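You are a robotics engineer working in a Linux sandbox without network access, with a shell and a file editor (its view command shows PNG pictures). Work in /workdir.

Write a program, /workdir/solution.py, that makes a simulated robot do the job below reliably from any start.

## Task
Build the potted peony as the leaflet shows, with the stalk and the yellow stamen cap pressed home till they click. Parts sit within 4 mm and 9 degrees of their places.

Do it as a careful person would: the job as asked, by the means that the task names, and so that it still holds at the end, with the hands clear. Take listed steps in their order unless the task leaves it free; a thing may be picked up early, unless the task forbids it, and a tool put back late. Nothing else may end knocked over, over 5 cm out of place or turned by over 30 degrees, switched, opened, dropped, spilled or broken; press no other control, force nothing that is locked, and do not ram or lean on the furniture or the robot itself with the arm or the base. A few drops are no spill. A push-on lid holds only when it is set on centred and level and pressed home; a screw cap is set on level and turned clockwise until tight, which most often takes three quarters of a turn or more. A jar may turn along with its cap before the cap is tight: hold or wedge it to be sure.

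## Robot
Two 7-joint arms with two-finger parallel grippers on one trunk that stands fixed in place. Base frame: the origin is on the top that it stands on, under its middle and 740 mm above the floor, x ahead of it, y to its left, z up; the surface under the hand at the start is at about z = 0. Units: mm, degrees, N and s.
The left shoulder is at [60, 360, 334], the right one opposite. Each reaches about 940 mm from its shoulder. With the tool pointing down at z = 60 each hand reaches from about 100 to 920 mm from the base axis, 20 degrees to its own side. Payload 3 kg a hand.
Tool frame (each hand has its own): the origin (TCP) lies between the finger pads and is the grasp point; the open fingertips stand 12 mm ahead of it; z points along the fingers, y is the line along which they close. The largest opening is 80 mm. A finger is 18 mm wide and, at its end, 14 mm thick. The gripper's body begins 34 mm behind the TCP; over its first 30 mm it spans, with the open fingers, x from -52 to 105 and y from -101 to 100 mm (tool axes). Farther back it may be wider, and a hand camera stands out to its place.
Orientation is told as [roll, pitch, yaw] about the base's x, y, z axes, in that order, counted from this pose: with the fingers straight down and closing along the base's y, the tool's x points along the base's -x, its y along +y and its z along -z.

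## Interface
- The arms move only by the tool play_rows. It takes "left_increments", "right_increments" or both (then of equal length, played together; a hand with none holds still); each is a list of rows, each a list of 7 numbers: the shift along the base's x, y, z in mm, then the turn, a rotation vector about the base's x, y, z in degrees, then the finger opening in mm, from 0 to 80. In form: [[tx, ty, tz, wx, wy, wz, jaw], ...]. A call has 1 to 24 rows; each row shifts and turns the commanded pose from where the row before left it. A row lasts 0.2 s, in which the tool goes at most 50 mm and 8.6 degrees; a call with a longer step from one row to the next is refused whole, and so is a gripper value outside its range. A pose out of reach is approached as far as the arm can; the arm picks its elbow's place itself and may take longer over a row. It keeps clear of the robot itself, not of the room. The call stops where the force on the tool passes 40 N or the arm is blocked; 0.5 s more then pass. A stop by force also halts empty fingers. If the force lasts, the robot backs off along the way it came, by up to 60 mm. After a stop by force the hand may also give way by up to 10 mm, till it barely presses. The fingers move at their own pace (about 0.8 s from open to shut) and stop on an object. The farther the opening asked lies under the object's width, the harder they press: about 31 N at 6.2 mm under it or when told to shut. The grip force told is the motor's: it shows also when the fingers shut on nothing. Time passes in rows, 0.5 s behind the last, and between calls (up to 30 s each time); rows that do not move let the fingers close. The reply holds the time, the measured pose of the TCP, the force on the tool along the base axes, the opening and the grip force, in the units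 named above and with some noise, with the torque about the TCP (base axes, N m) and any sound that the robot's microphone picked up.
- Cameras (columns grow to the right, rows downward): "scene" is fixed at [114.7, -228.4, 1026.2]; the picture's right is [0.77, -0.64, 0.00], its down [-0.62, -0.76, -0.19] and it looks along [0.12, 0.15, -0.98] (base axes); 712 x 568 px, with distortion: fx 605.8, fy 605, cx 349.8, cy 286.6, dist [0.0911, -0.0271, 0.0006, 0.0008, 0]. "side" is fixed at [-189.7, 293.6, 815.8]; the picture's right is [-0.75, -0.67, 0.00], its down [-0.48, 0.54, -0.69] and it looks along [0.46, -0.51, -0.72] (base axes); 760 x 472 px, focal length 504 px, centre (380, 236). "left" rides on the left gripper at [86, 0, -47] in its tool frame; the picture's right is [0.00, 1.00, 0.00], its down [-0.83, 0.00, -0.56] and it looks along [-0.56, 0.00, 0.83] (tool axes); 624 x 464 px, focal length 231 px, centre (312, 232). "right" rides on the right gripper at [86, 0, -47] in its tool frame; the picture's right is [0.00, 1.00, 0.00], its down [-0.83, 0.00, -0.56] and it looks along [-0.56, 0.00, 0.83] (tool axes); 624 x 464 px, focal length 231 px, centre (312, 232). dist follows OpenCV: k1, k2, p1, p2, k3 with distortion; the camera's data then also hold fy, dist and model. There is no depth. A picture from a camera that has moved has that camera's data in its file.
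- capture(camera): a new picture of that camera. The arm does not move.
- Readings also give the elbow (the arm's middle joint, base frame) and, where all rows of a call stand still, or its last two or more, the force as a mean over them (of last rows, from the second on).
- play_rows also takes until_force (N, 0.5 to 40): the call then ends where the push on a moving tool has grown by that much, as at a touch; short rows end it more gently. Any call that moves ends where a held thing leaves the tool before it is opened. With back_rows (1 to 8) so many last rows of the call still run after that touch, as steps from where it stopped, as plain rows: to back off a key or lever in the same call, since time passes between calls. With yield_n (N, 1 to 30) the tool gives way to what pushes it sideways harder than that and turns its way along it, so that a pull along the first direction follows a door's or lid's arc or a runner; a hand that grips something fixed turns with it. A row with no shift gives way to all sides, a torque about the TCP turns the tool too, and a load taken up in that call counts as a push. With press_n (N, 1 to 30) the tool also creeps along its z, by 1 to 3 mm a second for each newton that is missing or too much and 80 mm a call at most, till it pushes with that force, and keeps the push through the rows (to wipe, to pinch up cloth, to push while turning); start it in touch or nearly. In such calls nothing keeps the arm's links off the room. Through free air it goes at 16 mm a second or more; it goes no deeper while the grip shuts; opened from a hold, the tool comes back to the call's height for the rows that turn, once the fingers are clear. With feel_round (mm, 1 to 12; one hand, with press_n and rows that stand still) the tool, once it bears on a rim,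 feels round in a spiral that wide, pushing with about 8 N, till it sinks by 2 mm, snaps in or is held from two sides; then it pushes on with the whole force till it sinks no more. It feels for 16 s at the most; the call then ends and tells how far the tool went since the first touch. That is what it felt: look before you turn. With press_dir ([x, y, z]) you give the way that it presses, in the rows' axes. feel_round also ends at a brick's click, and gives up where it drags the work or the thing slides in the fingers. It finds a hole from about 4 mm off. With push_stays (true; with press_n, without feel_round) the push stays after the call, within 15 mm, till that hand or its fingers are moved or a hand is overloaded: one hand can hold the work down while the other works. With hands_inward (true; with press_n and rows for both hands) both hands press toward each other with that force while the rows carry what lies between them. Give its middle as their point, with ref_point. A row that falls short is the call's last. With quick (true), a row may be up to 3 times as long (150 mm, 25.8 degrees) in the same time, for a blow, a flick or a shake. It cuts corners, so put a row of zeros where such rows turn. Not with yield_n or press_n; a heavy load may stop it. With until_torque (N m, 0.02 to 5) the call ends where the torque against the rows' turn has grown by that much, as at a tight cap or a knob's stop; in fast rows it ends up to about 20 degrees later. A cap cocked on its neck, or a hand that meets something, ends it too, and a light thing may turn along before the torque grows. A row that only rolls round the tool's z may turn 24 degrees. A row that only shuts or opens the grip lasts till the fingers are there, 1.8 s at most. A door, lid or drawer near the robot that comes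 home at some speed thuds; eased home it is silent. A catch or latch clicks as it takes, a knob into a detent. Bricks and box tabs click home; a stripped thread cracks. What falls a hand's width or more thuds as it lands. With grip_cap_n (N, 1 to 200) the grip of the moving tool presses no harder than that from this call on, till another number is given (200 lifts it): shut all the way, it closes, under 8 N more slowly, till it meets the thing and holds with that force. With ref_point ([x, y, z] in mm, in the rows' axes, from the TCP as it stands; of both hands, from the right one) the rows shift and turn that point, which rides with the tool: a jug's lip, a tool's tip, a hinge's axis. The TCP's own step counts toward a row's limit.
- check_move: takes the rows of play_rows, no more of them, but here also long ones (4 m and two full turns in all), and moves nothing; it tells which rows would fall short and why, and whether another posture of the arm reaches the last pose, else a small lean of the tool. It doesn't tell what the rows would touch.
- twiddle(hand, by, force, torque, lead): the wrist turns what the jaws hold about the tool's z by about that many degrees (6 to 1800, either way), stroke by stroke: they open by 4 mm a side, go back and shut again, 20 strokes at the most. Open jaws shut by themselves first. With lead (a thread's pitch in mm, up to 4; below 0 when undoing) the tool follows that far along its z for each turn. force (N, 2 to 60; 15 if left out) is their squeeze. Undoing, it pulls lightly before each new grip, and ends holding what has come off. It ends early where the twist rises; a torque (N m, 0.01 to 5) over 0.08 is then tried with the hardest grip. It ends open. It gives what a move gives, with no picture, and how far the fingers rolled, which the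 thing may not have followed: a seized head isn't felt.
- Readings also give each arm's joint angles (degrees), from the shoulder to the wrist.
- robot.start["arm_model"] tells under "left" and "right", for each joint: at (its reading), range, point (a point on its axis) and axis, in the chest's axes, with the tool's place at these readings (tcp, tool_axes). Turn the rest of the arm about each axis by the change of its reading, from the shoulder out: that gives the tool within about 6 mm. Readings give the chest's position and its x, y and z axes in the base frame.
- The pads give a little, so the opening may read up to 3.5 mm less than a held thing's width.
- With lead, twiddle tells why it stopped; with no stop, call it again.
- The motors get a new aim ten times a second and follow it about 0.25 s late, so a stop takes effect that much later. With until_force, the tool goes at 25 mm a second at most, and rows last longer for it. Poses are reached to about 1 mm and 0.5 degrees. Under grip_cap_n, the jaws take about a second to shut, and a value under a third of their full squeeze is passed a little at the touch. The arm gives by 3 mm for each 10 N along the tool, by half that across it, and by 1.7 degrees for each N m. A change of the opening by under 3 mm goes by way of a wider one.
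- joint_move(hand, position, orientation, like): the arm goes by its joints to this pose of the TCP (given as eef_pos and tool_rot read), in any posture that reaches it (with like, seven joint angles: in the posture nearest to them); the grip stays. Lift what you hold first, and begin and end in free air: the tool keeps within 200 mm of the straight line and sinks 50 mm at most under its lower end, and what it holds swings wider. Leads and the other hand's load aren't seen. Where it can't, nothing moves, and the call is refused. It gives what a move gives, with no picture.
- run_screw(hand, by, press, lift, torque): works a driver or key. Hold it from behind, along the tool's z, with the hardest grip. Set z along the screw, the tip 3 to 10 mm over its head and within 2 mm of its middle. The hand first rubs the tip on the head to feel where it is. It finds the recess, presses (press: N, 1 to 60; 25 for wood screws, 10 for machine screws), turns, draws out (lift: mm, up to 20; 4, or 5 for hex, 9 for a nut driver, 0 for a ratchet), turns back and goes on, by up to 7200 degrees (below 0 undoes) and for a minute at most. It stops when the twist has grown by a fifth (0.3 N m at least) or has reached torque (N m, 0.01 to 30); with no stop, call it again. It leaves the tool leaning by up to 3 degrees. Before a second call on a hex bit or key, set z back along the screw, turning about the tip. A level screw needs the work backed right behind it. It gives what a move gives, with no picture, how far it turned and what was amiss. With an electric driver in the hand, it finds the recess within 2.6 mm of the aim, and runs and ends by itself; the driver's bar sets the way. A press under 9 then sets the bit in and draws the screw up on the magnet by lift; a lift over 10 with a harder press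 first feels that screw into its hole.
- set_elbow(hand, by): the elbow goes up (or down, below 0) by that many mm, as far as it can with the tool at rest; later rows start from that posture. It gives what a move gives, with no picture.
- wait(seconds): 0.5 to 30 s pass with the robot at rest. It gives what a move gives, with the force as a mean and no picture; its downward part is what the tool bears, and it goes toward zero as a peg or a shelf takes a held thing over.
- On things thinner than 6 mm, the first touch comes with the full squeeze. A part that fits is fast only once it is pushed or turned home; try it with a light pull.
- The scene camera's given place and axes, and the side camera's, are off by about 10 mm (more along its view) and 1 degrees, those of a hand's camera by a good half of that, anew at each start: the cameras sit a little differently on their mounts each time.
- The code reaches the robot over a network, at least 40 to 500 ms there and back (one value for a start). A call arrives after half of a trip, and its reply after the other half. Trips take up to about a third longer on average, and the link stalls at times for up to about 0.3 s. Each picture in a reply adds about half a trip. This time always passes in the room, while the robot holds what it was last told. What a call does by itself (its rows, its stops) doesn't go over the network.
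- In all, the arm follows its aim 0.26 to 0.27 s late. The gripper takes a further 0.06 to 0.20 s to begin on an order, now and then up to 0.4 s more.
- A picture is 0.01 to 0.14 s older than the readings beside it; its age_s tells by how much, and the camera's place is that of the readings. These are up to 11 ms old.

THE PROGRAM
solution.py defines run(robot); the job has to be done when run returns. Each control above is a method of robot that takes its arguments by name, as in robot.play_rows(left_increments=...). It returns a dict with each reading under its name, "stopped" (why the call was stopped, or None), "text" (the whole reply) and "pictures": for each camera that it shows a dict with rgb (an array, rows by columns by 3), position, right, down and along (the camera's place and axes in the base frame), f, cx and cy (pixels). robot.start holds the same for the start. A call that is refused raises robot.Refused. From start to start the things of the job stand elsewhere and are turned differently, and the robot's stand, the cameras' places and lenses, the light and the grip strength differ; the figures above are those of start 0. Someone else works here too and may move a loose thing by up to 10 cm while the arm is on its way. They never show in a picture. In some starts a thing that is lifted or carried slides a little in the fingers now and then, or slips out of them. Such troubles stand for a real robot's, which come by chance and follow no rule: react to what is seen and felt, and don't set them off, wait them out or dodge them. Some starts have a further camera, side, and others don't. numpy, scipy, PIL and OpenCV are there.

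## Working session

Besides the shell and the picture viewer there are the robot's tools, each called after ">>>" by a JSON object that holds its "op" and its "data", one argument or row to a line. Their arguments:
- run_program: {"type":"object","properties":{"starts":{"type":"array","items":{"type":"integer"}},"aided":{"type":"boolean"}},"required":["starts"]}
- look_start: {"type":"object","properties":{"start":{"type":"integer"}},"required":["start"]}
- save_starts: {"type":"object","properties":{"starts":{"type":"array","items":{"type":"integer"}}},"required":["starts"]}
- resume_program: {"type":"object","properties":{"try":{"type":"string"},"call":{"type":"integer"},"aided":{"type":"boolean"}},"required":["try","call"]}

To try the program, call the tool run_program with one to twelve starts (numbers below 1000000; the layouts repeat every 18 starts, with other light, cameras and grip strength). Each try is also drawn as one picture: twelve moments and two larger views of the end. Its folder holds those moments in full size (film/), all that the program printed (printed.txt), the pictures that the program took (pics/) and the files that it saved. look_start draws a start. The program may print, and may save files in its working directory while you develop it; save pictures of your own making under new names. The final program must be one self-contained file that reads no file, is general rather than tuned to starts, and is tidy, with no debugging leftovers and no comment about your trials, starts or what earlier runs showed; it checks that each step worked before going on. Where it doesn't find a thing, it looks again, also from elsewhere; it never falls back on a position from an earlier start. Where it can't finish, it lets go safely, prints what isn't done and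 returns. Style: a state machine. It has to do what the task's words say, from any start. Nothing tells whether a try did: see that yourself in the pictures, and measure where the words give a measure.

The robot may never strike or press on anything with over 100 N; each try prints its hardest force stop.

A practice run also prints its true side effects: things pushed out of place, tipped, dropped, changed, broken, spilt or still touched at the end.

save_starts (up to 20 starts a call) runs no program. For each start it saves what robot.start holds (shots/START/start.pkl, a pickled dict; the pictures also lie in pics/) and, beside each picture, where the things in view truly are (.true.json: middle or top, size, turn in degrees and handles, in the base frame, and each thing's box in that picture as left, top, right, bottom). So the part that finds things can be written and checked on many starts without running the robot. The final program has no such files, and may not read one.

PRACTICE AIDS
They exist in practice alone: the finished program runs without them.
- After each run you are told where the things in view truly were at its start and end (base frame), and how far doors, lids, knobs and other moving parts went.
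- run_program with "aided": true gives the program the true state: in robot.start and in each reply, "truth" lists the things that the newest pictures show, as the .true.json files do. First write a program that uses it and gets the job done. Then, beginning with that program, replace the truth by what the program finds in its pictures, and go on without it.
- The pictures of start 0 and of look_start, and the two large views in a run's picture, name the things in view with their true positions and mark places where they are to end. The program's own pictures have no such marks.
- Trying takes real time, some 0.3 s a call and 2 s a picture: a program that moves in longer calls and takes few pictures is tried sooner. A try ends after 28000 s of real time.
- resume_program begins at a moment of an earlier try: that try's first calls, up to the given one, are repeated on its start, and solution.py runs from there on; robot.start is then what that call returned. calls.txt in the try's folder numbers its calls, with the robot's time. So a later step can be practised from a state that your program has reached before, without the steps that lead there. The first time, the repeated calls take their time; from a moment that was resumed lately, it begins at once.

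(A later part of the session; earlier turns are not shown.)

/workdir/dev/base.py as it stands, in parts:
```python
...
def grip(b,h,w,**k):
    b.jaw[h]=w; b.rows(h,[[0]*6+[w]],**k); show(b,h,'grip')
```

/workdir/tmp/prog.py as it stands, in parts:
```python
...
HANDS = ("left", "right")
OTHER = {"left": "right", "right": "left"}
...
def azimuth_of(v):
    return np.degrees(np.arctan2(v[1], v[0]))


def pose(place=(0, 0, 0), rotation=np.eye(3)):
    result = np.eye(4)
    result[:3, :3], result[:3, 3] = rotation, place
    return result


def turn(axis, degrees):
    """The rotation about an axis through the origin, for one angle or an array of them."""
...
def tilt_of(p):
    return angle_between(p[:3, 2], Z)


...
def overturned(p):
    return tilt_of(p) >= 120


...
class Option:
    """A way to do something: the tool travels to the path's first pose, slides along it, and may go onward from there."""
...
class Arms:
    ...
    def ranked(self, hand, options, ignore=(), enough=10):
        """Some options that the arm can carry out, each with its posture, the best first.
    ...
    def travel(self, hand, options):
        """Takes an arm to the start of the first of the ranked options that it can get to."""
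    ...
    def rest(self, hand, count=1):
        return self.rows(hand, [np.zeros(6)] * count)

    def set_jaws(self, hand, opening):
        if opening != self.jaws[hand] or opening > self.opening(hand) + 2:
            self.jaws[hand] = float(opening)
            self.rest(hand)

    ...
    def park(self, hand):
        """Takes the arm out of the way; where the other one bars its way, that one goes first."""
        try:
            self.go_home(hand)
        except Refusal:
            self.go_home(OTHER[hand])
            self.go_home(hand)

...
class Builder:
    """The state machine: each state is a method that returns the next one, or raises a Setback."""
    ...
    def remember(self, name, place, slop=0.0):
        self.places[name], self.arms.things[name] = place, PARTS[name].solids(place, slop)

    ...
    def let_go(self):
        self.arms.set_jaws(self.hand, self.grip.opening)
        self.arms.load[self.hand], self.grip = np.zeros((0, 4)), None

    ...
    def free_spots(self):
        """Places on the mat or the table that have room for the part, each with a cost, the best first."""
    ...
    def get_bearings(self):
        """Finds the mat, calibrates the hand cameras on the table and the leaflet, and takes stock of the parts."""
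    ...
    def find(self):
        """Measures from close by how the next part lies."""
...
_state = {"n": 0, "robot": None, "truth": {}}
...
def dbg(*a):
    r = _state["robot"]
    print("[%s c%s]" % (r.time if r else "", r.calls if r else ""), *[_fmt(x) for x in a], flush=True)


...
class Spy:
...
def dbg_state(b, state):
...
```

>>> {"op": "run_program", "data": {
  "starts": [12,0],
  "aided": true
}}

```text
start 12: the program ran to its end; ended at 537 s after 314 calls; force stops 0; side effects: none; picture: runs/031_start12/film.png
truly, at the start (base frame, mm): weighted pot middle [265.0, -97.0, 41.0], turned -169.0 degrees; large leaf spray middle [431.0, 80.0, 18.0], turned -90.0 degrees; stem sleeve middle [182.0, 55.0, 13.0], turned -170.0 degrees; small leaf spray middle [168.0, 172.0, 10.0], turned 58.0 degrees; stem sleeve middle [418.0, -90.0, 21.0], turned -113.0 degrees; calyx middle [293.0, 136.0, 15.0], turned -31.0 degrees; large petal ring middle [377.0, -251.0, 24.0], turned -76.0 degrees; medium petal ring middle [186.0, -341.0, 16.0], turned 88.0 degrees; small petal ring middle [208.0, -233.0, 16.0], turned 113.0 degrees; flower stalk middle [482.0, -351.0, 113.0], turned -90.0 degrees; stamen cap middle [434.0, -368.0, 18.0], turned -132.0 degrees; leaflet middle [626.0, -91.0, 133.0], turned -90.0 degrees; peony board middle [365.0, -100.0, 18.0], turned -90.0 degrees; teal t-shirt middle [493.0, -572.0, 26.0]; shirt basket middle [495.0, -580.0, 30.0], turned -90.0 degrees
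truly, at the end (base frame, mm): weighted pot middle [265.0, -97.0, 41.0], turned -169.0 degrees; large leaf spray middle [395.0, 59.0, 18.0], turned -89.0 degrees; stem sleeve middle [182.0, 55.0, 13.0], turned -170.0 degrees; small leaf spray middle [168.0, 172.0, 10.0], turned 58.0 degrees; stem sleeve middle [394.0, 149.0, 21.0], turned -60.0 degrees; calyx middle [269.0, -502.0, 7.0], turned -132.0 degrees; large petal ring middle [377.0, -251.0, 24.0], turned -76.0 degrees; medium petal ring middle [186.0, -341.0, 16.0], turned 88.0 degrees; small petal ring middle [208.0, -233.0, 16.0], turned 113.0 degrees; flower stalk middle [482.0, -351.0, 113.0], turned -90.0 degrees; stamen cap middle [444.0, -124.0, 18.0], turned -76.0 degrees; peony board middle [365.0, -100.0, 18.0], turned -90.0 degrees; leaflet middle [626.0, -91.0, 133.0], turned -90.0 degrees; folded teal t-shirt middle [450.0, 315.0, 31.0], turned -89.0 degrees; folded teal t-shirt middle [460.0, 319.0, 10.0], turned -91.0 degrees; teal t-shirt middle [493.0, -572.0, 26.0]
2] move_aside ['calyx'] right s7 cpu 76
[290.7 c165]   drift right [ -70.   12.   12.  158. -136.  -14.   48.] [-17.  12.  13.  -1.   3.  11.  -9.] [-20.  13.  15.   0.   8.  12. -16.]
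[308.7 c177]   fit [35, 36] [0.8 0.9] [72. 72.] [232. 232. 232. 232.] [430.   95.1   7.5] z[ 0.001 -0.002  1.   ]
[308.7 c177]   fit [35, 36] [0.93 0.85] [56. 56.] [73. 72. 73. 73.] [430.   95.1  23.3] z[ 0.128  0.019 -0.992]
[308.7 c177] pick ['large leaf spray'] left s8 cpu 89
[326.8 c182]   still at [0.74] [170] [0. 0. 0.]
[334.1 c188]   shut 33.40 34 [ 1.08 -1.2  -0.3 ] 0.00
probe large leaf spray no free way for the arm
[356.2 c203]   fit [38, 39] [0.96 0.71] [104. 104.] [111.  71.  97.  87.] [418.4 -90.    7.8] z[-0.011 -0.003  1.   ]
[356.2 c203] pick ['lower sleeve'] left s9 cpu 94
[366.5 c208]   still at [0.71] [105] [0. 0. 0.]
[373.8 c214]   shut 12.90 13.50 [0.18 0.73 0.4 ] 0.00
[380.6 c218] drop from [425. 300.  53.] z[0. 0. 1.]
[388.2 c223] find ['lower sleeve'] left s10 cpu 95
[388.2 c223] survey ['lower sleeve'] left s11 cpu 95
[415.1 c249]   spot green 71.50 0.94 [396.  76.]
[415.1 c249]   spot pale 52.50 0.82 [ 378. -252.]
[415.1 c249]   spot green 52 0.89 [164. 160.]
[415.1 c249]   spot pink 42.75 0.91 [ 188. -338.]
[415.1 c249]   spot green 4 0.28 None
[415.1 c249]   spot pink 27.75 0.66 [ 206. -230.]
[415.1 c249]   spot green 26.60 0.72 [ 272. -494.]
[415.1 c249]   spot yellow 8 0.97 [ 434. -370.]
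[415.1 c249]   spot green 7 0.87 [182.  54.]
[415.1 c249]   spot green 7 0.28 None
[415.1 c249]   spot green 7 0.78 [424. 300.]
[415.1 c249] find ['lower sleeve'] left s12 cpu 108
[437.0 c257]   fit [49, 50] [0.88 1.  ] [103. 104.] [132. 106. 105. 106.] [424.5 300.1  41.7] z[-0.009 -0.008  1.   ]
[437.0 c257] pick ['lower sleeve'] left s13 cpu 111
[446.1 c262]   still at [0.76] [105] [0. 0. 0.]
[451.9 c266]   shut 13.40 13.50 [0.46 0.05 0.15] 0.70
[454.2 c268] deliver ['lower sleeve'] left s14 cpu 111
[454.2 c268] move_aside ['lower sleeve'] left s15 cpu 111
[472.4 c277] joints off right [ 27.17 -49.    -5.72 168.   -96.13 -27.   -70.83] [ 16.33  -1.4  -10.78  -3.7  -17.67  11.3   15.53]
[483.4 c286]   fit [52, 53] [0.99 0.92] [78. 78.] [105. 104. 104. 104.] [ 433.9 -368.2    8.6] z[-0.013  0.003  1.   ]
[483.4 c286]   bore 1.06
[483.4 c286] pick ['stamen cap'] right s16 cpu 118
[508.0 c297]   still at [0.86] [91] [0. 0. 0.]
[516.6 c303]   shut 13.80 15 [-0.52 -0.28 -0.62] 13.79
probe stamen cap no free way for the arm
[536.9 c314] cpu 122.42 pictures 54 MB 376

start 0: the program ran to its end; ended at 436 s after 259 calls; force stops 0; side effects: none; picture: runs/031_start0/film.png
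truly, at the start (base frame, mm): weighted pot middle [264.0, -161.0, 41.0], turned 142.0 degrees; large leaf spray middle [381.0, 130.0, 18.0], turned -90.0 degrees; stem sleeve middle [365.0, -173.0, 21.0], turned -142.0 degrees; small leaf spray middle [242.0, 156.0, 18.0], turned -91.0 degrees; stem sleeve middle [157.0, 55.0, 6.0], turned -86.0 degrees; calyx middle [252.0, 51.0, 15.0], turned 56.0 degrees; large petal ring middle [296.0, -317.0, 24.0], turned -4.0 degrees; medium petal ring middle [112.0, -34.0, 16.0], turned 174.0 degrees; small petal ring middle [81.0, -156.0, 14.0], turned 63.0 degrees; flower stalk middle [429.0, -299.0, 113.0], turned -90.0 degrees; stamen cap middle [159.0, 138.0, 8.0], turned -90.0 degrees; leaflet middle [575.0, -50.0, 133.0], turned -90.0 degrees; teal t-shirt middle [443.0, -522.0, 26.0]; shirt basket middle [445.0, -530.0, 30.0], turned -90.0 degrees; peony board middle [315.0, -50.0, 18.0], turned -90.0 degrees
truly, at the end (base frame, mm): weighted pot middle [264.0, -161.0, 41.0], turned 142.0 degrees; large leaf spray middle [381.0, 130.0, 18.0], turned -90.0 degrees; stem sleeve middle [365.0, -173.0, 21.0], turned -142.0 degrees; small leaf spray middle [366.0, -44.0, 18.0], turned 141.0 degrees; stem sleeve middle [157.0, 55.0, 6.0], turned -86.0 degrees; calyx middle [247.0, 54.0, 15.0], turned 63.0 degrees; large petal ring middle [296.0, -317.0, 24.0], turned -4.0 degrees; medium petal ring middle [112.0, -34.0, 16.0], turned 174.0 degrees; small petal ring middle [245.0, 150.0, 22.0], turned -87.0 degrees; flower stalk middle [429.0, -299.0, 113.0], turned -90.0 degrees; stamen cap middle [321.0, 100.0, 16.0], turned 120.0 degrees; peony board middle [315.0, -50.0, 18.0], turned -90.0 degrees; folded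 teal t-shirt middle [400.0, 365.0, 31.0], turned -89.0 degrees; leaflet middle [575.0, -50.0, 133.0], turned -90.0 degrees; folded teal t-shirt middle [410.0, 370.0, 10.0], turned -91.0 degrees; teal t-shirt middle [443.0, -522.0, 26.0]
[  84. -154.]
[199.2 c126]   spot green 26.60 0.88 [252.  50.]
[199.2 c126]   spot yellow 8 0.76 [162. 134.]
[199.2 c126]   spot green 7 0.90 [ 364. -174.]
[199.2 c126]   spot green 7 0.89 [156.  52.]
[199.2 c126] find ['small leaf spray'] left s4 cpu 71
[221.0 c134]   fit [32, 33] [0.95 0.85] [72. 72.] [185. 185. 185. 185.] [406.3 372.3  41.3] z[0.008 0.025 1.   ]
[221.0 c134]   fit [32, 33] [0.92 0.98] [56. 56.] [66. 62. 62. 60.] [406.3 372.9  57.1] z[ 0.155  0.142 -0.978]
[221.0 c134] pick ['small leaf spray'] left s5 cpu 81
[237.2 c139]   still at [0.88] [168] [0. 0. 0.]
[244.5 c145]   shut 24.50 25 [-0.92 -0.84  0.88] 1.49
[246.8 c147] deliver ['small leaf spray'] left s6 cpu 81
[246.8 c147] move_aside ['small leaf spray'] left s7 cpu 81
[265.4 c159]   fit [35, 36] [0.87 1.02] [80. 80.] [190. 190. 190. 190.] [250.8  48.9   7.2] z[-0.001 -0.001  1.   ]
[265.4 c159]   fit [35, 36] [0.92 1.03] [62. 62.] [57. 57. 57. 56.] [250.7  48.9  21.5] z[ 0.113  0.001 -0.994]
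[265.4 c159] pick ['calyx'] left s8 cpu 91
[281.1 c165]   still at [0.75] [170] [0. 1. 0.]
[289.0 c171]   shut 45.20 45 [-0.04 -1.42 -1.4 ] 0.00
probe calyx no free way for the arm
[311.0 c185] no route
[319.0 c187] joints off right [ 120.96  -40.23  -69.62  150.28 -147.91   -4.6   113.  ] [ -0.06  -2.17  -3.28   2.72  12.61   1.6  -16.7 ]
[322.9 c191]   fit [38, 39] [1.12 1.07] [69. 69.] [168. 168. 168. 168.] [  80.5 -155.1   -0.3] z[-0.001  0.006  1.   ]
[322.9 c191]   fit [38, 39] [0.99 0.07] [57. 57.] [-12.   6.  -9.  -0.] [  81.4 -152.4   21.5] z[-0.172  0.036 -0.984]
[322.9 c191] pick ['small petal ring'] right s9 cpu 100
[339.6 c199]   still at [0.72] [189] [0. 0. 0.]
[347.2 c205]   shut 54.70 53.50 [ 0.21 -0.    0.3 ] 0.00
probe small petal ring no free way for the arm
[352.4 c209] refused right [  92.   -2.  -49.  162. -157.  -27.   -5.] [ 82.  10. -25. 145. -78.   1. -13.]
[378.2 c226]   fit [41, 42] [0.53 0.68] [60. 60.] [35. 29. 30. 25.] [151.5 137.4   8.3] z[ 0.997 -0.015 -0.072]
[391.3 c230]   bore 0.96
[391.3 c230] pick ['stamen cap'] left s10 cpu 107
[399.7 c234] no route
[399.7 c234]   options 1 left
[413.0 c241]   still at [0.8] [95] [1. 0. 0.]
[420.3 c247]   shut 14.40 16 [-0.47  0.62  1.2 ] 0.00
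probe stamen cap no free way for the arm
[424.9 c251] refused left [ 28.   9.  49. 160. 130. -27. -56.] [ -2.   5.  44. 161. -12.  16. -97.]
[424.9 c252] refused left [ 28.   9.  49. 160. 130. -27. -56.] [ 13.   7.  46. 161.  59.  -6. -77.]
[436.3 c259] cpu 111.42 pictures 44 MB 358
```

```bash
cd /workdir && sed -n 17,60p runs/031_start12/printed.txt | cut -c1-180
```

```text
[131.1 c77]   fit [21, 22] [1.01 0.93] [80. 80.] [206. 206. 206. 206.] [291.  137.    7.2] z[-0.004 -0.01   1.   ]
[131.1 c77]   fit [21, 22] [0.92 0.78] [62. 62.] [79. 79. 65. 79.] [291.1 136.9  21.2] z[ 0.237  0.045 -0.97 ]
[131.1 c77] pick ['calyx'] right s1 cpu 51
[149.5 c83]   still at [0.73] [170] [0. 0. 0.]
[157.3 c89]   shut 46.20 45 [0.21 0.03 0.  ] 0.00
[177.7 c99]   drift right [ 25.  86. -89. 168.  90.  86. -41.] [-3. -1. 14. -2. 13. -5. -1.] [-4. -6. 13. -2. 11. -9. -2.]
[177.7 c99] drop from [  56. -649.   40.] z[0. 0. 1.]
[192.0 c108] find ['calyx'] right s2 cpu 56
[192.0 c108] survey ['calyx'] right s3 cpu 56
[218.8 c134]   spot green 71.50 0.91 [432.  96.]
[218.8 c134]   spot pale 52.50 0.82 [ 378. -252.]
[218.8 c134]   spot green 52 0.88 [164. 160.]
[218.8 c134]   spot pink 42.75 0.91 [ 188. -338.]
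[218.8 c134]   spot green 4 0.28 None
[218.8 c134]   spot pink 27.75 0.66 [ 206. -230.]
[218.8 c134]   spot green 26.60 0.78 [ 100. -650.]
[218.8 c134]   spot yellow 8 0.96 [ 434. -368.]
[218.8 c134]   spot green 7 0.98 [418. -90.]
[218.8 c134]   spot green 7 0.85 [182.  56.]
[218.8 c134] find ['calyx'] right s4 cpu 67
[244.6 c143]   fit [32, 33] [0.92 0.96] [80. 80.] [180. 180. 180. 180.] [  97.4 -657.8   -0.3] z[-0.022  0.005  1.   ]
[244.6 c143]   fit [32, 33] [0.84 0.94] [62. 62.] [69. 62. 67. 69.] [  97.2 -657.8   14.4] z[-0.002 -0.259 -0.966]
[244.6 c143] pick ['calyx'] right s5 cpu 73
[274.5 c155]   still at [0.65] [170] [0. 1. 0.]
[281.5 c160]   shut 44.30 45 [-0.43  0.87 -0.6 ] 12.00
[283.8 c162] deliver ['calyx'] right s6 cpu 76
[283.8 c162] move_aside ['calyx'] right s7 cpu 76
[290.7 c165]   drift right [ -70.   12.   12.  158. -136.  -14.   48.] [-17.  12.  13.  -1.   3.  11.  -9.] [-20.  13.  15.   0.   8.  12. -16.]
[308.7 c177]   fit [35, 36] [0.8 0.9] [72. 72.] [232. 232. 232. 232.] [430.   95.1   7.5] z[ 0.001 -0.002  1.   ]
[308.7 c177]   fit [35, 36] [0.93 0.85] [56. 56.] [73. 72. 73. 73.] [430.   95.1  23.3] z[ 0.128  0.019 -0.992]
[308.7 c177] pick ['large leaf spray'] left s8 cpu 89
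[326.8 c182]   still at [0.74] [170] [0. 0. 0.]
[334.1 c188]   shut 33.40 34 [ 1.08 -1.2  -0.3 ] 0.00
probe large leaf spray no free way for the arm
[356.2 c203]   fit [38, 39] [0.96 0.71] [104. 104.] [111.  71.  97.  87.] [418.4 -90.    7.8] z[-0.011 -0.003  1.   ]
[356.2 c203] pick ['lower sleeve'] left s9 cpu 94
[366.5 c208]   still at [0.71] [105] [0. 0. 0.]
[373.8 c214]   shut 12.90 13.50 [0.18 0.73 0.4 ] 0.00
[380.6 c218] drop from [425. 300.  53.] z[0. 0. 1.]
[388.2 c223] find ['lower sleeve'] left s10 cpu 95
[388.2 c223] survey ['lower sleeve'] left s11 cpu 95
[415.1 c249]   spot green 71.50 0.94 [396.  76.]
[415.1 c249]   spot pale 52.50 0.82 [ 378. -252.]
[415.1 c249]   spot green 52 0.89 [164. 160.]
```

```bash
cd /workdir && grep -n -B14 -A4 "491.9, 71.0" runs/028_start54/printed.txt | cut -c1-200; grep -n -B22 -A24 "483.4, 80.9" runs/020_start5/printed.txt | cut -c1-200; grep -l hand_over runs/*/printed.txt
```

```text
214-[1016.9 c481] recover ['medium petal ring'] right s95 cpu 203
215-[1018.4 c482] find ['medium petal ring'] right s96 cpu 203
216-[1018.4 c482] survey ['medium petal ring'] right s97 cpu 203
217-[1061.0 c510]   spot pink 42.75 0.55 [166.  96.]
218-[1061.0 c510]   spot pink 27.75 0.79 [  84. -154.]
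219-[1061.0 c510]   spot yellow 8 1.00 [112. 232.]
220-[1061.0 c510] find ['medium petal ring'] right s98 cpu 208
221-[1081.9 c519]   fit [85, 86] [0.32 0.95] [69. 69.] [  9. -24.   3. -22.] [165.9  91.1  19.4] z[-0.472  0.54   0.697]
222-[1081.9 c519]   fit [85, 86] [1.12 1.13] [57. 57.] [123. 124. 122. 122.] [157.7 101.7  35.6] z[ 0.122  0.001 -0.992]
223-[1081.9 c519] pick ['medium petal ring'] left s99 cpu 213
224-[1103.1 c527]   still at [0.76] [117] [0. 0. 0.]
225-[1114.4 c533]   shut 13.70 14.80 [0.29 1.15 0.47] 7.04
226-[1117.4 c535] deliver ['medium petal ring'] left s100 cpu 214
227-[1117.4 c535] hand_over ['medium petal ring'] left s101 cpu 214
228:[1121.4 c537] STOPPED joint_move stopped (left hand): the held thing left the tool; the commanded pose  [([491.9, 71.0, 244.5], 0.0)] None
229-[1121.4 c537] joints off left [ 86.4  -7.8 -49.4 145.8 -92.6  26.9 -95.4] [ 25.   14.  -31.8 -14.1 -61.4 -28.7 -35.7]
230-medium petal ring: the left arm was stopped on its way: stopped (left hand): the held thing left the tool; the commanded pose is now the measured one
231-[1121.4 c537] recover ['medium petal ring'] left s102 cpu 215
232-[1122.7 c538] find ['medium petal ring'] left s103 cpu 215
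25-[176.0 c86]   shut 13.60 11 [0.8  0.67 0.7 ] 31.00
26-[199.5 c99]   fit [24, 25] [0.82 0.85] [57. 57.] [62. 65. 62. 62.] [448.6  -3.6 394.4] z[-0.025 -1.    -0.01 ]
27-[199.5 c100] refused left [-26.  16.  40. 116.  77. 101. -87.] [ -12.    8.    8.  168.  101.  152. -121.]
28-[199.5 c101] refused left [-26.  16.  40. 116.  77. 101. -87.] [ -19.   12.   24.  142.   89.  127. -104.]
29-[206.1 c104] refused left [ -19.   12.   24.  142.   89.  127. -104.] [ -12.    8.    8.  168.  101.  152. -121.]
30-[251.5 c127] touch depth 0.84 [-0.6, 0.6, -0.3] -120.00
31-[255.5 c130] shut on foot 13.20 -0.07 [-3.2, 0.0, -0.3]
32-[261.0 c133] holds 12.50
33-[273.9 c139] STOPPED play_rows stopped in row 5 (left hand): the held thing left the tool; the comman [([295.4, 150.0, 53.8], 0.0)] None
34-[277.5 c141] now overturned
35-[277.5 c141] find ['large petal ring'] left s3 cpu 67
36-[293.5 c150]   fit [28, 29] [0.73 0.21] [69. 69.] [-41. -37. -18. -32.] [291.  140.2  15.5] z[-0.023  0.456  0.89 ]
37-[293.5 c150]   fit [28, 29] [0.95 0.95] [57. 57.] [93. 92. 93. 93.] [294.8 149.7  39.9] z[-0.005  0.008 -1.   ]
38-[293.5 c150] pick ['large petal ring'] left s4 cpu 72
39-[293.5 c150]   options 0 left
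40-[306.1 c153]   options 0 right
41-[306.1 c153]   options 0 left
42-[306.1 c153]   options 0 right
43-[315.0 c158]   still at [0.56] [117] [0. 0. 0.]
44-[323.8 c163]   shut 12.90 14.30 [ 0.86 -0.6   2.25] 0.56
45-[326.8 c165] deliver ['large petal ring'] left s5 cpu 73
46-[326.8 c165] hand_over ['large petal ring'] left s6 cpu 73
47:[330.9 c166] STOPPED joint_move stopped (left hand): the held thing left the tool; the commanded pose  [([483.4, 80.9, 188.0], 0.2)] None
48-large petal ring the left arm was stopped on its way: stopped (left hand): the held thing left the tool; the commanded pose is now the measured one
49-[330.9 c166] recover ['large petal ring'] left s7 cpu 74
50-[332.2 c167] find ['medium petal ring'] left s8 cpu 74
51-[353.7 c178]   fit [31, 32] [1.07 1.12] [69. 69.] [144. 144. 145. 142.] [ 287.8 -192.4    7.6] z[ 0.012 -0.023  1.   ]
52-[353.7 c178]   fit [31, 32] [1.01 0.38] [57. 57.] [31. 29. 26. 31.] [ 288.6 -191.5   26.1] z[ 0.151 -0.076 -0.986]
53-[353.7 c178] pick ['medium petal ring'] right s9 cpu 80
54-[353.7 c178]   options 0 right
55-[370.1 c182]   options 0 left
56-[370.1 c182]   options 0 right
57-[370.1 c182]   options 0 left
58-[378.4 c187]   still at [0.7] [189] [0. 0. 0.]
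59-[387.1 c192]   shut 13.20 11 [-0.45 -0.15  0.2 ] 26.00
60-[405.9 c202]   fit [34, 35] [0.95 1.01] [57. 57.] [102. 102. 102. 102.] [401.6  -5.  396. ] z[ 0.357 -0.928  0.106]
61-[411.3 c204] refused left [  -0.  -12.    5.  150.   63.  140. -113.] [  37.   25.  -15.  149.  127.  151. -179.]
62-[411.3 c205] refused left [  -0.  -12.    5.  150.   63.  140. -113.] [  18.    6.   -5.  149.   95.  146. -146.]
63-[447.8 c225] touch depth 1.64 [-0.6, -0.1, 0.8] 120.00
64-[451.7 c228] shut on foot 13.50 0.50 [1.1, 1.3, 0.4]
65-[453.1 c229] heard thud
66-[453.1 c229] STOPPED play_rows stopped in row 1 (left hand): the held thing left the tool; the comman [([396.9, 5.9, 395.2], 0.0)] None
67-[456.9 c231] holds 0.00
68-probe medium petal ring it is not in the fingers, which read 0.0 mm
69-[468.6 c235] cpu 85.33 pictures 37 MB 305
runs/020_start5/printed.txt
runs/020_start8/printed.txt
runs/021_start36/printed.txt
runs/022_start2/printed.txt
runs/025_start9/printed.txt
runs/028_start54/printed.txt
```

```bash
cd /workdir && cat > src/dev_flip.py <<'EOF'


def run(robot):
    _state["robot"] = robot = Spy(robot)
    b = Builder(robot); arms = b.arms
    b.get_bearings(); b.find(); b.todo.pop(0)
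    b.stays_in_reach = lambda p: False
    def steps(state, until):
        for _ in range(16):
            if state is None or state.__name__ in until: return state
            try:
                dbg_state(b, state); was, state = state.__name__, state()
            except Setback as e:
                print(b.name, e); state = b.recover; b.setbacks = min(b.setbacks, 2)
    for name in ["large petal ring", "medium petal ring"]:
      for attempt in range(4):
        b.early = [name]; b.setbacks = 0; kind = b.kind
        steps(b.find, ["pick", "next_part"])
        if overturned(b.places[name]): break
        if steps(b.pick, ["deliver", "finish", "next_part"]).__name__ != "deliver": continue
        giver, taker = b.hand, OTHER[b.hand]; arms.park(taker)
        places = [(c + h / 2 + (180 - abs(t)) / 2 + 30 * arms.random.random(), pose(s + h * Z) @ turn(Z, float(a)) @ turn(Y, float(t)) @ turn(Z, az - azimuth_of(b.grip.held[:3, 3])))
                  for c, s in b.free_spots()[:8] for a in range(0, 360, 30) for h in (55, 70, 100, 130, 160) for t in (-110, -125, -140, -155, 110, 125, 140, 155) for az in (0., 90.)]
        o = arms.travel(giver, arms.ranked(giver, [Option(c, [p @ b.grip.held], detail=p) for c, p in places]))
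        dbg("drop from", o.detail)
        b.let_go(); arms.set_jaws(giver, 80); arms.rest(giver, 3); b.remember(name, pose((*o.detail[:2, 3], 8)), 15)
    for h in HANDS: arms.park(h)
    dbg_state(b, b.pick)
    dbg("places", {n: (p[:3, 3].round(), tilt_of(p).round()) for n, p in b.places.items() if "ring" in n})
EOF
cat > build.py <<'EOF'
import sys,glob,re
mode=sys.argv[1]
extra=sys.argv[2:]
files=sorted(glob.glob('/workdir/src/[0-9]*.py'))
s=''.join(open(f).read() for f in files)
if mode=='final':
    s=''.join(l for l in s.splitlines(True) if not l.rstrip().endswith('#DBG'))
    open('/workdir/solution.py','w').write(s.rstrip('\n')+'\n')
elif mode=='after':
    s+=open('/workdir/src/dev_tail.py').read()+''.join(open(f).read() for f in extra)
    open('/workdir/solution.py','w').write(s)
else:
    s+=''.join(open(f).read() for f in extra)+open('/workdir/src/dev_tail.py').read()
    open('/workdir/solution.py' if mode=='dev' else '/workdir/tmp/prog.py','w').write(s)
compile(s,'solution','exec')
EOF
python3 build.py after src/dev_flip.py
```

```text
(no output)
```

>>> {"op": "run_program", "data": {
  "starts": [5],
  "aided": true
}}

```text
start 5: the program crashed; ended at 359 s after 175 calls; force stops 0; side effects: none; picture: runs/032_start5/film.png
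truly, at the start (base frame, mm): weighted pot middle [446.0, -9.0, 41.0], turned -90.0 degrees; large leaf spray middle [431.0, 180.0, 18.0], turned -90.0 degrees; stem sleeve middle [298.0, -20.0, 21.0], turned -178.0 degrees; small leaf spray middle [211.0, 237.0, 18.0], turned 140.0 degrees; stem sleeve middle [344.0, 54.0, 21.0], turned -139.0 degrees; calyx middle [288.0, 38.0, 15.0], turned 103.0 degrees; large petal ring middle [435.0, -140.0, 24.0], turned -90.0 degrees; medium petal ring middle [287.0, -193.0, 24.0], turned -26.0 degrees; small petal ring middle [225.0, -63.0, 22.0], turned 124.0 degrees; flower stalk middle [482.0, -251.0, 113.0], turned -90.0 degrees; stamen cap middle [139.0, -42.0, 10.0], turned -72.0 degrees; leaflet middle [628.0, 10.0, 133.0], turned -90.0 degrees; folded teal t-shirt middle [450.0, 415.0, 31.0], turned -89.0 degrees; folded teal t-shirt middle [460.0, 420.0, 10.0], turned -91.0 degrees; teal t-shirt middle [493.0, -472.0, 26.0]; shirt basket middle [495.0, -480.0, 30.0], turned -90.0 degrees
truly, at the end (base frame, mm): weighted pot middle [446.0, -9.0, 41.0], turned -90.0 degrees; large leaf spray middle [431.0, 180.0, 18.0], turned -90.0 degrees; stem sleeve middle [287.0, -1.0, 14.0], turned -170.0 degrees; small leaf spray middle [211.0, 237.0, 18.0], turned 140.0 degrees; stem sleeve middle [344.0, 54.0, 21.0], turned -139.0 degrees; calyx middle [288.0, 38.0, 15.0], turned 103.0 degrees; large petal ring middle [295.0, -49.0, 25.0], turned -96.0 degrees; medium petal ring middle [287.0, -193.0, 24.0], turned -26.0 degrees; small petal ring middle [207.0, -62.0, 16.0], turned 115.0 degrees; flower stalk middle [480.0, -250.0, 113.0], turned -90.0 degrees; stamen cap middle [139.0, -42.0, 10.0], turned -72.0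 degrees; peony board middle [365.0, 0.0, 18.0], turned -90.0 degrees; leaflet middle [628.0, 10.0, 133.0], turned -90.0 degrees; folded teal t-shirt middle [450.0, 415.0, 31.0], turned -89.0 degrees; folded teal t-shirt middle [460.0, 420.0, 10.0], turned -91.0 degrees; teal t-shirt middle [493.0, -472.0, 26.0]
.4] z[-0.08   0.086 -0.993]
[226.3 c114] pick ['large petal ring'] right s6 cpu 59
[247.5 c123]   still at [0.42] [189] [0. 0. 0.]
[257.1 c129]   shut 15.50 11 [0.98 1.99 1.6 ] 31.00
[265.9 c134] refused right [  29.    7.   16.  136.  -42.   45. -138.] [ 43.  16.  12. 139. -58.  77.  67.]
[273.4 c136] drop from [ 420. -175.  108.] z[-0.47   0.814 -0.342]
[277.7 c139] find ['large petal ring'] right s7 cpu 62
[296.4 c149]   fit [29, 30] [0.24 0.44] [69. 69.] [-51.  -7. -58. -29.] [ 436.1 -195.1   -2.3] z[-0.02   0.271  0.962]
[296.4 c149]   fit [29, 30] [0.25 0.2 ] [57. 57.] [-29. -22. -38. -47.] [ 409.4 -165.7   46.3] z[ 0.371 -0.284 -0.884]
[296.4 c149]   spot pale 52.50 0.46 [ 442. -190.]
large petal ring it is not where it was seen
[296.4 c149] recover ['large petal ring'] right s8 cpu 68
[296.4 c149] find ['large petal ring'] right s9 cpu 68
[315.5 c157]   fit [31, 32] [1.03 1.09] [69. 69.] [133. 132. 135. 134.] [ 442.3 -187.5    8.2] z[-0.016 -0.003  1.   ]
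[315.5 c157]   fit [31, 32] [1.02 1.1 ] [57. 57.] [64. 41. 21. 19.] [ 442.  -187.6   24.3] z[ 0.055 -0.035 -0.998]
[315.5 c157] pick ['large petal ring'] right s10 cpu 73
[338.0 c165]   still at [0.5] [189] [0. 0. 0.]
[347.9 c171]   gives way [ 0.6 -1.4  5.9]
[349.2 c172]   shut 11.30 11 [ 0.87 -0.56  3.9 ] 31.00
[359.0 c175] heard thud
[359.0 c175] STOPPED joint_move stopped (right hand): the held thing left the tool; the commanded pose [([333.3, -143.6, 210.1], 0.0)] None
[359.0 c175] joints off right [ 31.22 -49.   -10.59 168.   100.42  66.92 -23.35] [  3.68  26.7    3.19  -4.4  -57.82 -22.02  17.05]
Traceback (most recent call last):
  File "solution.py", line 2508, in run
    o = arms.travel(giver, arms.ranked(giver, [Option(c, [p @ b.grip.held], detail=p) for c, p in places]))
  File "solution.py", line 1273, in travel
    self.joint_move(hand, posture)
    ~~~~~~~~~~~~~~~^^^^^^^^^^^^^^^
  File "solution.py", line 1225, in joint_move
    if self.go_to_posture(hand, goal):
       ~~~~~~~~~~~~~~~~~~^^^^^^^^^^^^
  File "solution.py", line 1254, in go_to_posture
    raise Setback(f"the {hand} arm was stopped on its way: {stopped}")
<run_path>.Setback: the right arm was stopped on its way: stopped (right hand): the held thing left the tool; the commanded pose is now the measured one
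```

```bash
cd /workdir && for r in 020_start8 021_start36 022_start2 025_start9; do echo == $r; grep -A9 hand_over runs/$r/printed.txt | grep -v -E 'options|refused|fit|still' | cut -c1-150; done; sed -n 17,45p runs/032_start5/printed.txt | cut -c1-160
```

```text
== 020_start8
[321.3 c159] hand_over ['small leaf spray'] right s6 cpu 96
[366.9 c183]   shut 24.10 25 [ 0.06 -0.04 -0.08] 91.71
[372.7 c187] deliver ['small leaf spray'] left s7 cpu 106
[372.7 c187] move_aside ['small leaf spray'] left s8 cpu 106
small leaf spray no free way for the arm
[380.0 c190] recover ['small leaf spray'] left s9 cpu 106
== 021_start36
[424.3 c214] hand_over ['large leaf spray'] left s45 cpu 145
[457.7 c232]   shut 33.20 34 [ 0.7   0.45 -0.62] 91.22
[463.6 c236] deliver ['large leaf spray'] right s46 cpu 151
[463.6 c236] carry ['large leaf spray'] right s47 cpu 151
[476.1 c242] aim ['large leaf spray'] right s48 cpu 152
[491.7 c252]   eyes [(99, 133), (39, 173)]
== 022_start2
[234.0 c136] hand_over ['small petal ring'] right s8 cpu 53
[274.0 c162]   shut 54.10 53.50 [ 0.29 -0.22 -0.13] 87.86
[279.2 c166] deliver ['small petal ring'] left s9 cpu 57
[279.2 c166] move_aside ['small petal ring'] left s10 cpu 57
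[297.4 c176] find ['large leaf spray'] left s11 cpu 58
== 025_start9
[1085.6 c561] hand_over ['calyx'] left s91 cpu 196
[1132.3 c583]   shut 45.10 45 [-0.09 -1.42  0.35] 78.48
[1138.4 c587] deliver ['calyx'] right s92 cpu 204
[1138.4 c587] carry ['calyx'] right s93 cpu 204
[1150.3 c591] aim ['calyx'] right s94 cpu 205
[1160.7 c598]   eyes [(38, 123), (100, 122)]
[143.9 c73]   fit [21, 22] [0.9  0.91] [69. 69.] [103. 103. 102. 102.] [ 435.4 -139.7    8. ] z[ 0.002 -0.003  1.   ]
[143.9 c73]   fit [21, 22] [0.38 0.94] [57. 57.] [ 9. 17. 12. 14.] [ 435.1 -141.2   26.2] z[-0.167  0.029 -0.985]
[143.9 c73] pick ['large petal ring'] right s2 cpu 46
[162.1 c81]   still at [0.42] [189] [0. 0. 0.]
[171.7 c87]   shut 13.60 11 [1.23 0.38 0.7 ] 31.00
[178.6 c91] refused right [ 31.   8.   2. 151. -96.  23.  61.] [ 40.   5.  10. 141. -49.  79. -94.]
[186.3 c94] drop from [ 420. -175.  108.] z[-0.47   0.814 -0.342]
[191.2 c97] find ['large petal ring'] right s3 cpu 49
[205.9 c106]   fit [24, 25] [0.01 0.22] [69. 69.] [-59. -75. -50. -58.] [ 435.3 -182.1   14. ] z[-0.057 -0.439  0.897]
[205.9 c106]   fit [24, 25] [0.23 0.35] [57. 57.] [-30. -31. -27. -30.] [ 406.6 -171.3   32.3] z[-0.38   0.515 -0.768]
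[205.9 c106]   spot pale 52.50 0.55 [ 444. -200.]
large petal ring it is not where it was seen
[205.9 c106] recover ['large petal ring'] right s4 cpu 54
[205.9 c106] find ['large petal ring'] right s5 cpu 54
[226.3 c114]   fit [26, 27] [1.01 0.92] [69. 69.] [121. 121. 120. 121.] [ 441.8 -199.1    8.4] z[-0.038  0.016  0.999]
[226.3 c114]   fit [26, 27] [0.98 0.99] [57. 57.] [16. 40. 14. 49.] [ 441.2 -198.8   24.4] z[-0.08   0.086 -0.993]
[226.3 c114] pick ['large petal ring'] right s6 cpu 59
[247.5 c123]   still at [0.42] [189] [0. 0. 0.]
[257.1 c129]   shut 15.50 11 [0.98 1.99 1.6 ] 31.00
[265.9 c134] refused right [  29.    7.   16.  136.  -42.   45. -138.] [ 43.  16.  12. 139. -58.  77.  67.]
[273.4 c136] drop from [ 420. -175.  108.] z[-0.47   0.814 -0.342]
[277.7 c139] find ['large petal ring'] right s7 cpu 62
[296.4 c149]   fit [29, 30] [0.24 0.44] [69. 69.] [-51.  -7. -58. -29.] [ 436.1 -195.1   -2.3] z[-0.02   0.271  0.962]
[296.4 c149]   fit [29, 30] [0.25 0.2 ] [57. 57.] [-29. -22. -38. -47.] [ 409.4 -165.7   46.3] z[ 0.371 -0.284 -0.884]
[296.4 c149]   spot pale 52.50 0.46 [ 442. -190.]
large petal ring it is not where it was seen
[296.4 c149] recover ['large petal ring'] right s8 cpu 68
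[296.4 c149] find ['large petal ring'] right s9 cpu 68
[315.5 c157]   fit [31, 32] [1.03 1.09] [69. 69.] [133. 132. 135. 134.] [ 442.3 -187.5    8.2] z[-0.016 -0.003  1.   ]
```

```bash
cd /workdir && cat > tmp/calyx.py <<'EOF'
import glob,re,sys
name=sys.argv[1]
for d in sorted(glob.glob('runs/01[5-9]_*')+glob.glob('runs/0[23]*')):
    try: L=open(d+'/printed.txt').read().splitlines()
    except: continue
    cur=None; out=''
    for l in L:
        m=re.search(r"\] (\w+) \['(.*?)'\]",l)
        if m: cur=m.group(2)
        if cur!=name: continue
        if '  shut ' in l: out+='\n'+d[5:]+' '+re.sub(r' +',' ',l.split('shut')[1])
        elif 'in hand' in l: out+=' | '+re.sub(r' +',' ',l.split('in hand')[1].split('tcp')[0])
        elif 'threaded' in l: out+=' op '+l.split()[-1]
        elif 'left the tool' in l and 'STOPPED' in l: out+=' SLIP'
    if out: print(out.strip())
EOF
python3 tmp/calyx.py calyx | cut -c1-150
```

```text
017_start17  45.20 46 [-0.86 -0.35 0.49] 14.37 |  [-0.78 0.19 0.88] tilt 12.20  op 44.60
017_start7  44.40 46 [ 0.56 0.63 -0.44] 0.74 |  [-0.1 -1.06 -0.97] tilt 1.35  op 44.50
018_start18  44.40 45 [ 1.06 -0.43 -0.7 ] 0.00 |  [ 1.4 0.48 -0.89] tilt 0.75  op 44.70
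018_start22  46.40 45 [-0.13 -0.46 -0.4 ] 0.00 |  [-0.07 0.04 -0.53] tilt 1.16  op 46.20
018_start24  46.00 45 [-0.12 -0.08 0.2 ] 12.00 |  [-0.5 -0.91 0.46] tilt 0.74  op 45.90
018_start28  44.00 45 [-1.43 0.07 0.9 ] 0.00 |  [-0.01 0.19 1.2 ] tilt 2.21  op 44.20
021_start36  44.70 45 [-0.55 -0.29 -0.2 ] 0.00 |  [ 0.45 -0.4 -0.51] tilt 1.17  op 44.50
021_start37  10.30 11 [ 0.44 -0.6 -0.01] 24.82 |  [ 1.72 -0.58 1.34] tilt 5.00  op 10.10
021_start38  44.20 45 [ 0.4 -0.68 -0.7 ] 0.00
021_start38  44.90 45 [-0.32 0.27 -0. ] 0.00 |  [-0.27 0.03 0.44] tilt 0.88  op 45.20
021_start39  45.10 45 [-0.21 -0.63 0.2 ] 0.00 |  [ 0.26 0.53 -0.64] tilt 2.63  op 45.30
021_start41  45.20 45 [ 0.18 -0.11 -0.3 ] 0.00 |  [ 0.3 1.19 -0.39] tilt 2.28  op 45.20
021_start43  45.10 45 [ 0.47 -0.02 0.4 ] 0.00 |  [-0.05 -0.92 1.36] tilt 3.14  op 44.60
021_start44  45.90 45 [ 0.67 -0.39 0.3 ] 0.00 |  [ 0.7 -0.09 -0.31] tilt 0.28  op 45.90
021_start45  44.30 45 [0.34 0.64 0.8 ] 12.00 |  [-0.24 0.13 0.67] tilt 0.71  op 44.00
021_start51  44.20 45 [ 0.12 -0.12 0.4 ] 0.00 |  [ 0.66 0.8 -0.86] tilt 1.68  op 44.10
022_start8  45.60 45 [-0.85 0.65 -0.6 ] 0.00 SLIP
023_start40  44.70 45 [-0.85 -0.42 -0.1 ] 0.00 |  [-0.72 -0.12 -0.08] tilt 0.51  op 44.60
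023_start42  45.80 45 [-0.1 -0.4 0.3] 12.00 |  [0.43 0.43 1.33] tilt 2.27  op 45.70
023_start46  44.70 45 [-0.87 -0.17 0.5 ] 0.00 |  [0.16 0.05 0.6 ] tilt 2.31  op 43.90
023_start47  10.40 11 [ 0.19 1.78 -0.87] 4.82 |  [ 0.72 3.05 -2.35] tilt 4.59  op 10.40
023_start48  46.10 45 [-0.7 0.84 -0.1 ] 0.00 |  [0.9 0.06 0.12] tilt 2.25  op 45.70
023_start49  45.70 45 [ 0.35 -0.84 -0.5 ] 0.00 |  [0.18 0.48 0.19] tilt 0.56  op 45.70
023_start50  45.70 45 [-0.12 0.5 -0. ] 0.00 |  [-0.16 0.76 -0.3 ] tilt 2.63  op 45.90
023_start52  10.40 11 [ 0.1 -0.39 -0.1 ] 12.00 |  [-1.57 -2.67 -0.29] tilt 3.40  op 10.30
023_start53  45.30 45 [-0.41 0.32 0.1 ] 12.00 |  [ 1.14 0.2 -0.23] tilt 2.17  op 44.60
025_start17  46.10 45 [ 0.64 -0.39 0.5 ] 28.00 SLIP
025_start17  45.70 45 [0.02 0.33 0. ] 0.00 SLIP
025_start17  44.30 45 [-0.14 0.64 0. ] 0.00
025_start17  44.40 45 [-0.12 -0.11 -0.9 ] 0.00 |  [ 0.38 1.42 -1.33] tilt 2.81  op 44.30
025_start48  45.00 45 [ 0.48 -0.3 -0.4 ] 0.00 |  [ 0.9 -0.34 -0.56] tilt 1.19  op 45.00
025_start7  6.00 45 [0.74 0.78 3. ] 28.00
025_start7  44.80 45 [-0.37 0.47 0.4 ] 21.00 |  [-0.32 0.13 0.92] tilt 1.41  op 44.30
025_start9  44.50 45 [-0.74 -0.08 -0.2 ] 35.00 SLIP
025_start9  16.40 16.60 [0.28 0.09 0.14] 0.65
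025_start9  45.10 45 [-0.09 -1.42 0.35] 78.48 |  [ 0.08 -0.04 1.52] tilt 1.69  op 45.10
028_start48  46.10 45 [0.48 0.11 0.1 ] 0.00 |  [ 0.25 -0.92 0.52] tilt 1.45  op 45.50
028_start54  44.50 45 [0.67 0.96 0.1 ] 0.00 |  [-0.33 -1.11 -0.09] tilt 1.98  op 44.50
028_start58  44.90 45 [ 0.75 -0.7 -1.3 ] 0.00 |  [-0.5 0.03 -1.77] tilt 2.07  op 44.90
028_start69  44.30 45 [ 1.04 -0.68 1.3 ] 0.00 |  [-0.76 0.53 0.6 ] tilt 3.09  op 44.00
030_start48  45.70 45 [-0.11 0.28 -0.4 ] 0.00 SLIP
030_start54  44.40 45 [ 0.69 -0.17 -0.4 ] 0.00 SLIP
030_start54  43.70 45 [ 0.28 0.11 -0.7 ] 0.00 |  [-0.37 0.71 -1.03] tilt 2.17  op 43.70
031_start0  45.20 45 [-0.04 -1.42 -1.4 ] 0.00
031_start12  46.20 45 [0.21 0.03 0. ] 0.00
031_start12  44.30 45 [-0.43 0.87 -0.6 ] 12.00
```

```bash
cd /workdir && cat > tmp/slid.py <<'EOF'
import glob,re,sys
import numpy as np
for d in sorted(glob.glob('runs/01[78]_*')+glob.glob('runs/02[1358]*')+glob.glob('runs/030*'),key=lambda d:int(d.split('start')[1])):
    try: L=open(d+'/printed.txt').read().splitlines()
    except: continue
    cur=None; out=[]; n=0
    for l in L:
        m=re.search(r"\] (\w+) \['(.*?)'\]",l)
        if m: cur=m.group(2)
        if '  shut ' in l: n+=1
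        if 'in hand' in l:
            v=np.array(re.search(r"in hand \[(.*?)\]",l).group(1).split(),float); t=float(l.split('tilt')[1].split()[0])
            lim=7 if cur in('large petal ring','medium petal ring','stalk') else 3.3
            if np.linalg.norm(v)>lim or t>8: out.append('%s %.0fmm %.0f°'%(cur,np.linalg.norm(v),t))
        elif 'left the tool' in l and 'STOPPED' in l: out.append(cur+' SLIP')
    print(d[5:],n,'; '.join(out))
EOF
python3 tmp/slid.py | cut -c1-190; sed -n 144,153p runs/030_start48/printed.txt | cut -c1-200; grep -n "" runs/030_start48/calls.txt | sed -n 315,323p | cut -c1-250
```

```text
017_start2 5 
017_start7 10 large petal ring 5mm 10°; medium petal ring 8mm 7°
025_start7 15 large petal ring 9mm 6°; medium petal ring 7mm 7°
017_start9 6 upper sleeve SLIP
025_start9 15 calyx SLIP; large petal ring 7mm 2°
017_start17 11 upper sleeve SLIP; calyx 1mm 12°; medium petal ring 8mm 8°
025_start17 13 calyx SLIP; calyx SLIP; medium petal ring 9mm 11°
018_start18 16 stalk 7mm 1°; small leaf spray SLIP; large petal ring 8mm 5°; stamen cap 2mm 15°
018_start19 2 
018_start22 10 
018_start24 12 
018_start28 10 medium petal ring 8mm 10°
018_start33 6 large leaf spray 22mm 24°; small leaf spray SLIP
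021_start36 16 large leaf spray SLIP; upper sleeve SLIP; large petal ring 4mm 10°
021_start37 13 small leaf spray 6mm 1°
021_start38 12 
021_start39 12 small leaf spray 18mm 37°; small leaf spray 4mm 2°; large petal ring 4mm 9°; medium petal ring 6mm 12°
023_start40 10 large leaf spray 3mm 2°
021_start41 11 large petal ring 7mm 2°
023_start42 13 small leaf spray 4mm 0°; large petal ring 11mm 5°; medium petal ring 6mm 8°; stamen cap SLIP
021_start43 10 large leaf spray 6mm 5°; large petal ring 9mm 6°
021_start44 10 large petal ring 5mm 9°
021_start45 15 large petal ring 7mm 3°
023_start46 10 medium petal ring 9mm 11°
023_start47 11 large leaf spray 17mm 19°; calyx 4mm 5°; medium petal ring 7mm 7°; stamen cap 2mm 10°
023_start48 7 large leaf spray 3mm 2°; small leaf spray 5mm 1°
025_start48 7 large petal ring 7mm 4°
028_start48 10 large leaf spray 4mm 2°
030_start48 6 calyx SLIP
023_start49 11 small leaf spray 23mm 39°; small leaf spray 23mm 39°
023_start50 11 small leaf spray 4mm 1°; large petal ring 8mm 3°
021_start51 11 large petal ring 7mm 3°
023_start52 10 large leaf spray 26mm 28°; small leaf spray 4mm 0°
023_start53 10 large petal ring 7mm 4°; medium petal ring 8mm 9°
028_start54 13 large petal ring 5mm 9°; medium petal ring SLIP; medium petal ring SLIP; small petal ring SLIP; small petal ring SLIP
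030_start54 16 small leaf spray 23mm 40°; small leaf spray SLIP; calyx SLIP; large petal ring 4mm 9°
028_start58 10 medium petal ring 8mm 10°
028_start69 16 lower sleeve 3mm 0°; large petal ring 7mm 2°; medium petal ring 7mm 4°; stamen cap 2mm 12°; stamen cap SLIP; stamen cap 12mm 49°; stamen cap SLIP
[603.9 c304] pick ['calyx'] left s66 cpu 132
[621.5 c309]   still at [0.87] [170] [0. 0. 0.]
[631.6 c315]   shut 45.70 45 [-0.11  0.28 -0.4 ] 0.00
[634.5 c317] deliver ['calyx'] left s67 cpu 134
[634.5 c317] carry ['calyx'] left s68 cpu 134
[634.5 c318] refused left [ 15.  22.  37. 140. 147. -25. -77.] [ 21.   6.  37. 134.  77.  18. -62.]
[642.2 c321] heard thud
[642.2 c321] STOPPED joint_move stopped (left hand): the held thing left the tool; the commanded pose  [([266.6, -120.5, 321.9], 0.0)] None
calyx: the left arm was stopped on its way: stopped (left hand): the held thing left the tool; the commanded pose is now the measured one
[642.2 c321] recover ['calyx'] left s69 cpu 134
315:315 633.0 s play_rows
316:316 634.5 s play_rows
317:317 637.2 s joint_move
318:318 639.5 s joint_move
319:319 642.2 s joint_move
320:320 643.8 s play_rows
321:321 646.8 s joint_move
322:322 647.8 s play_rows
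323:323 648.2 s capture
```

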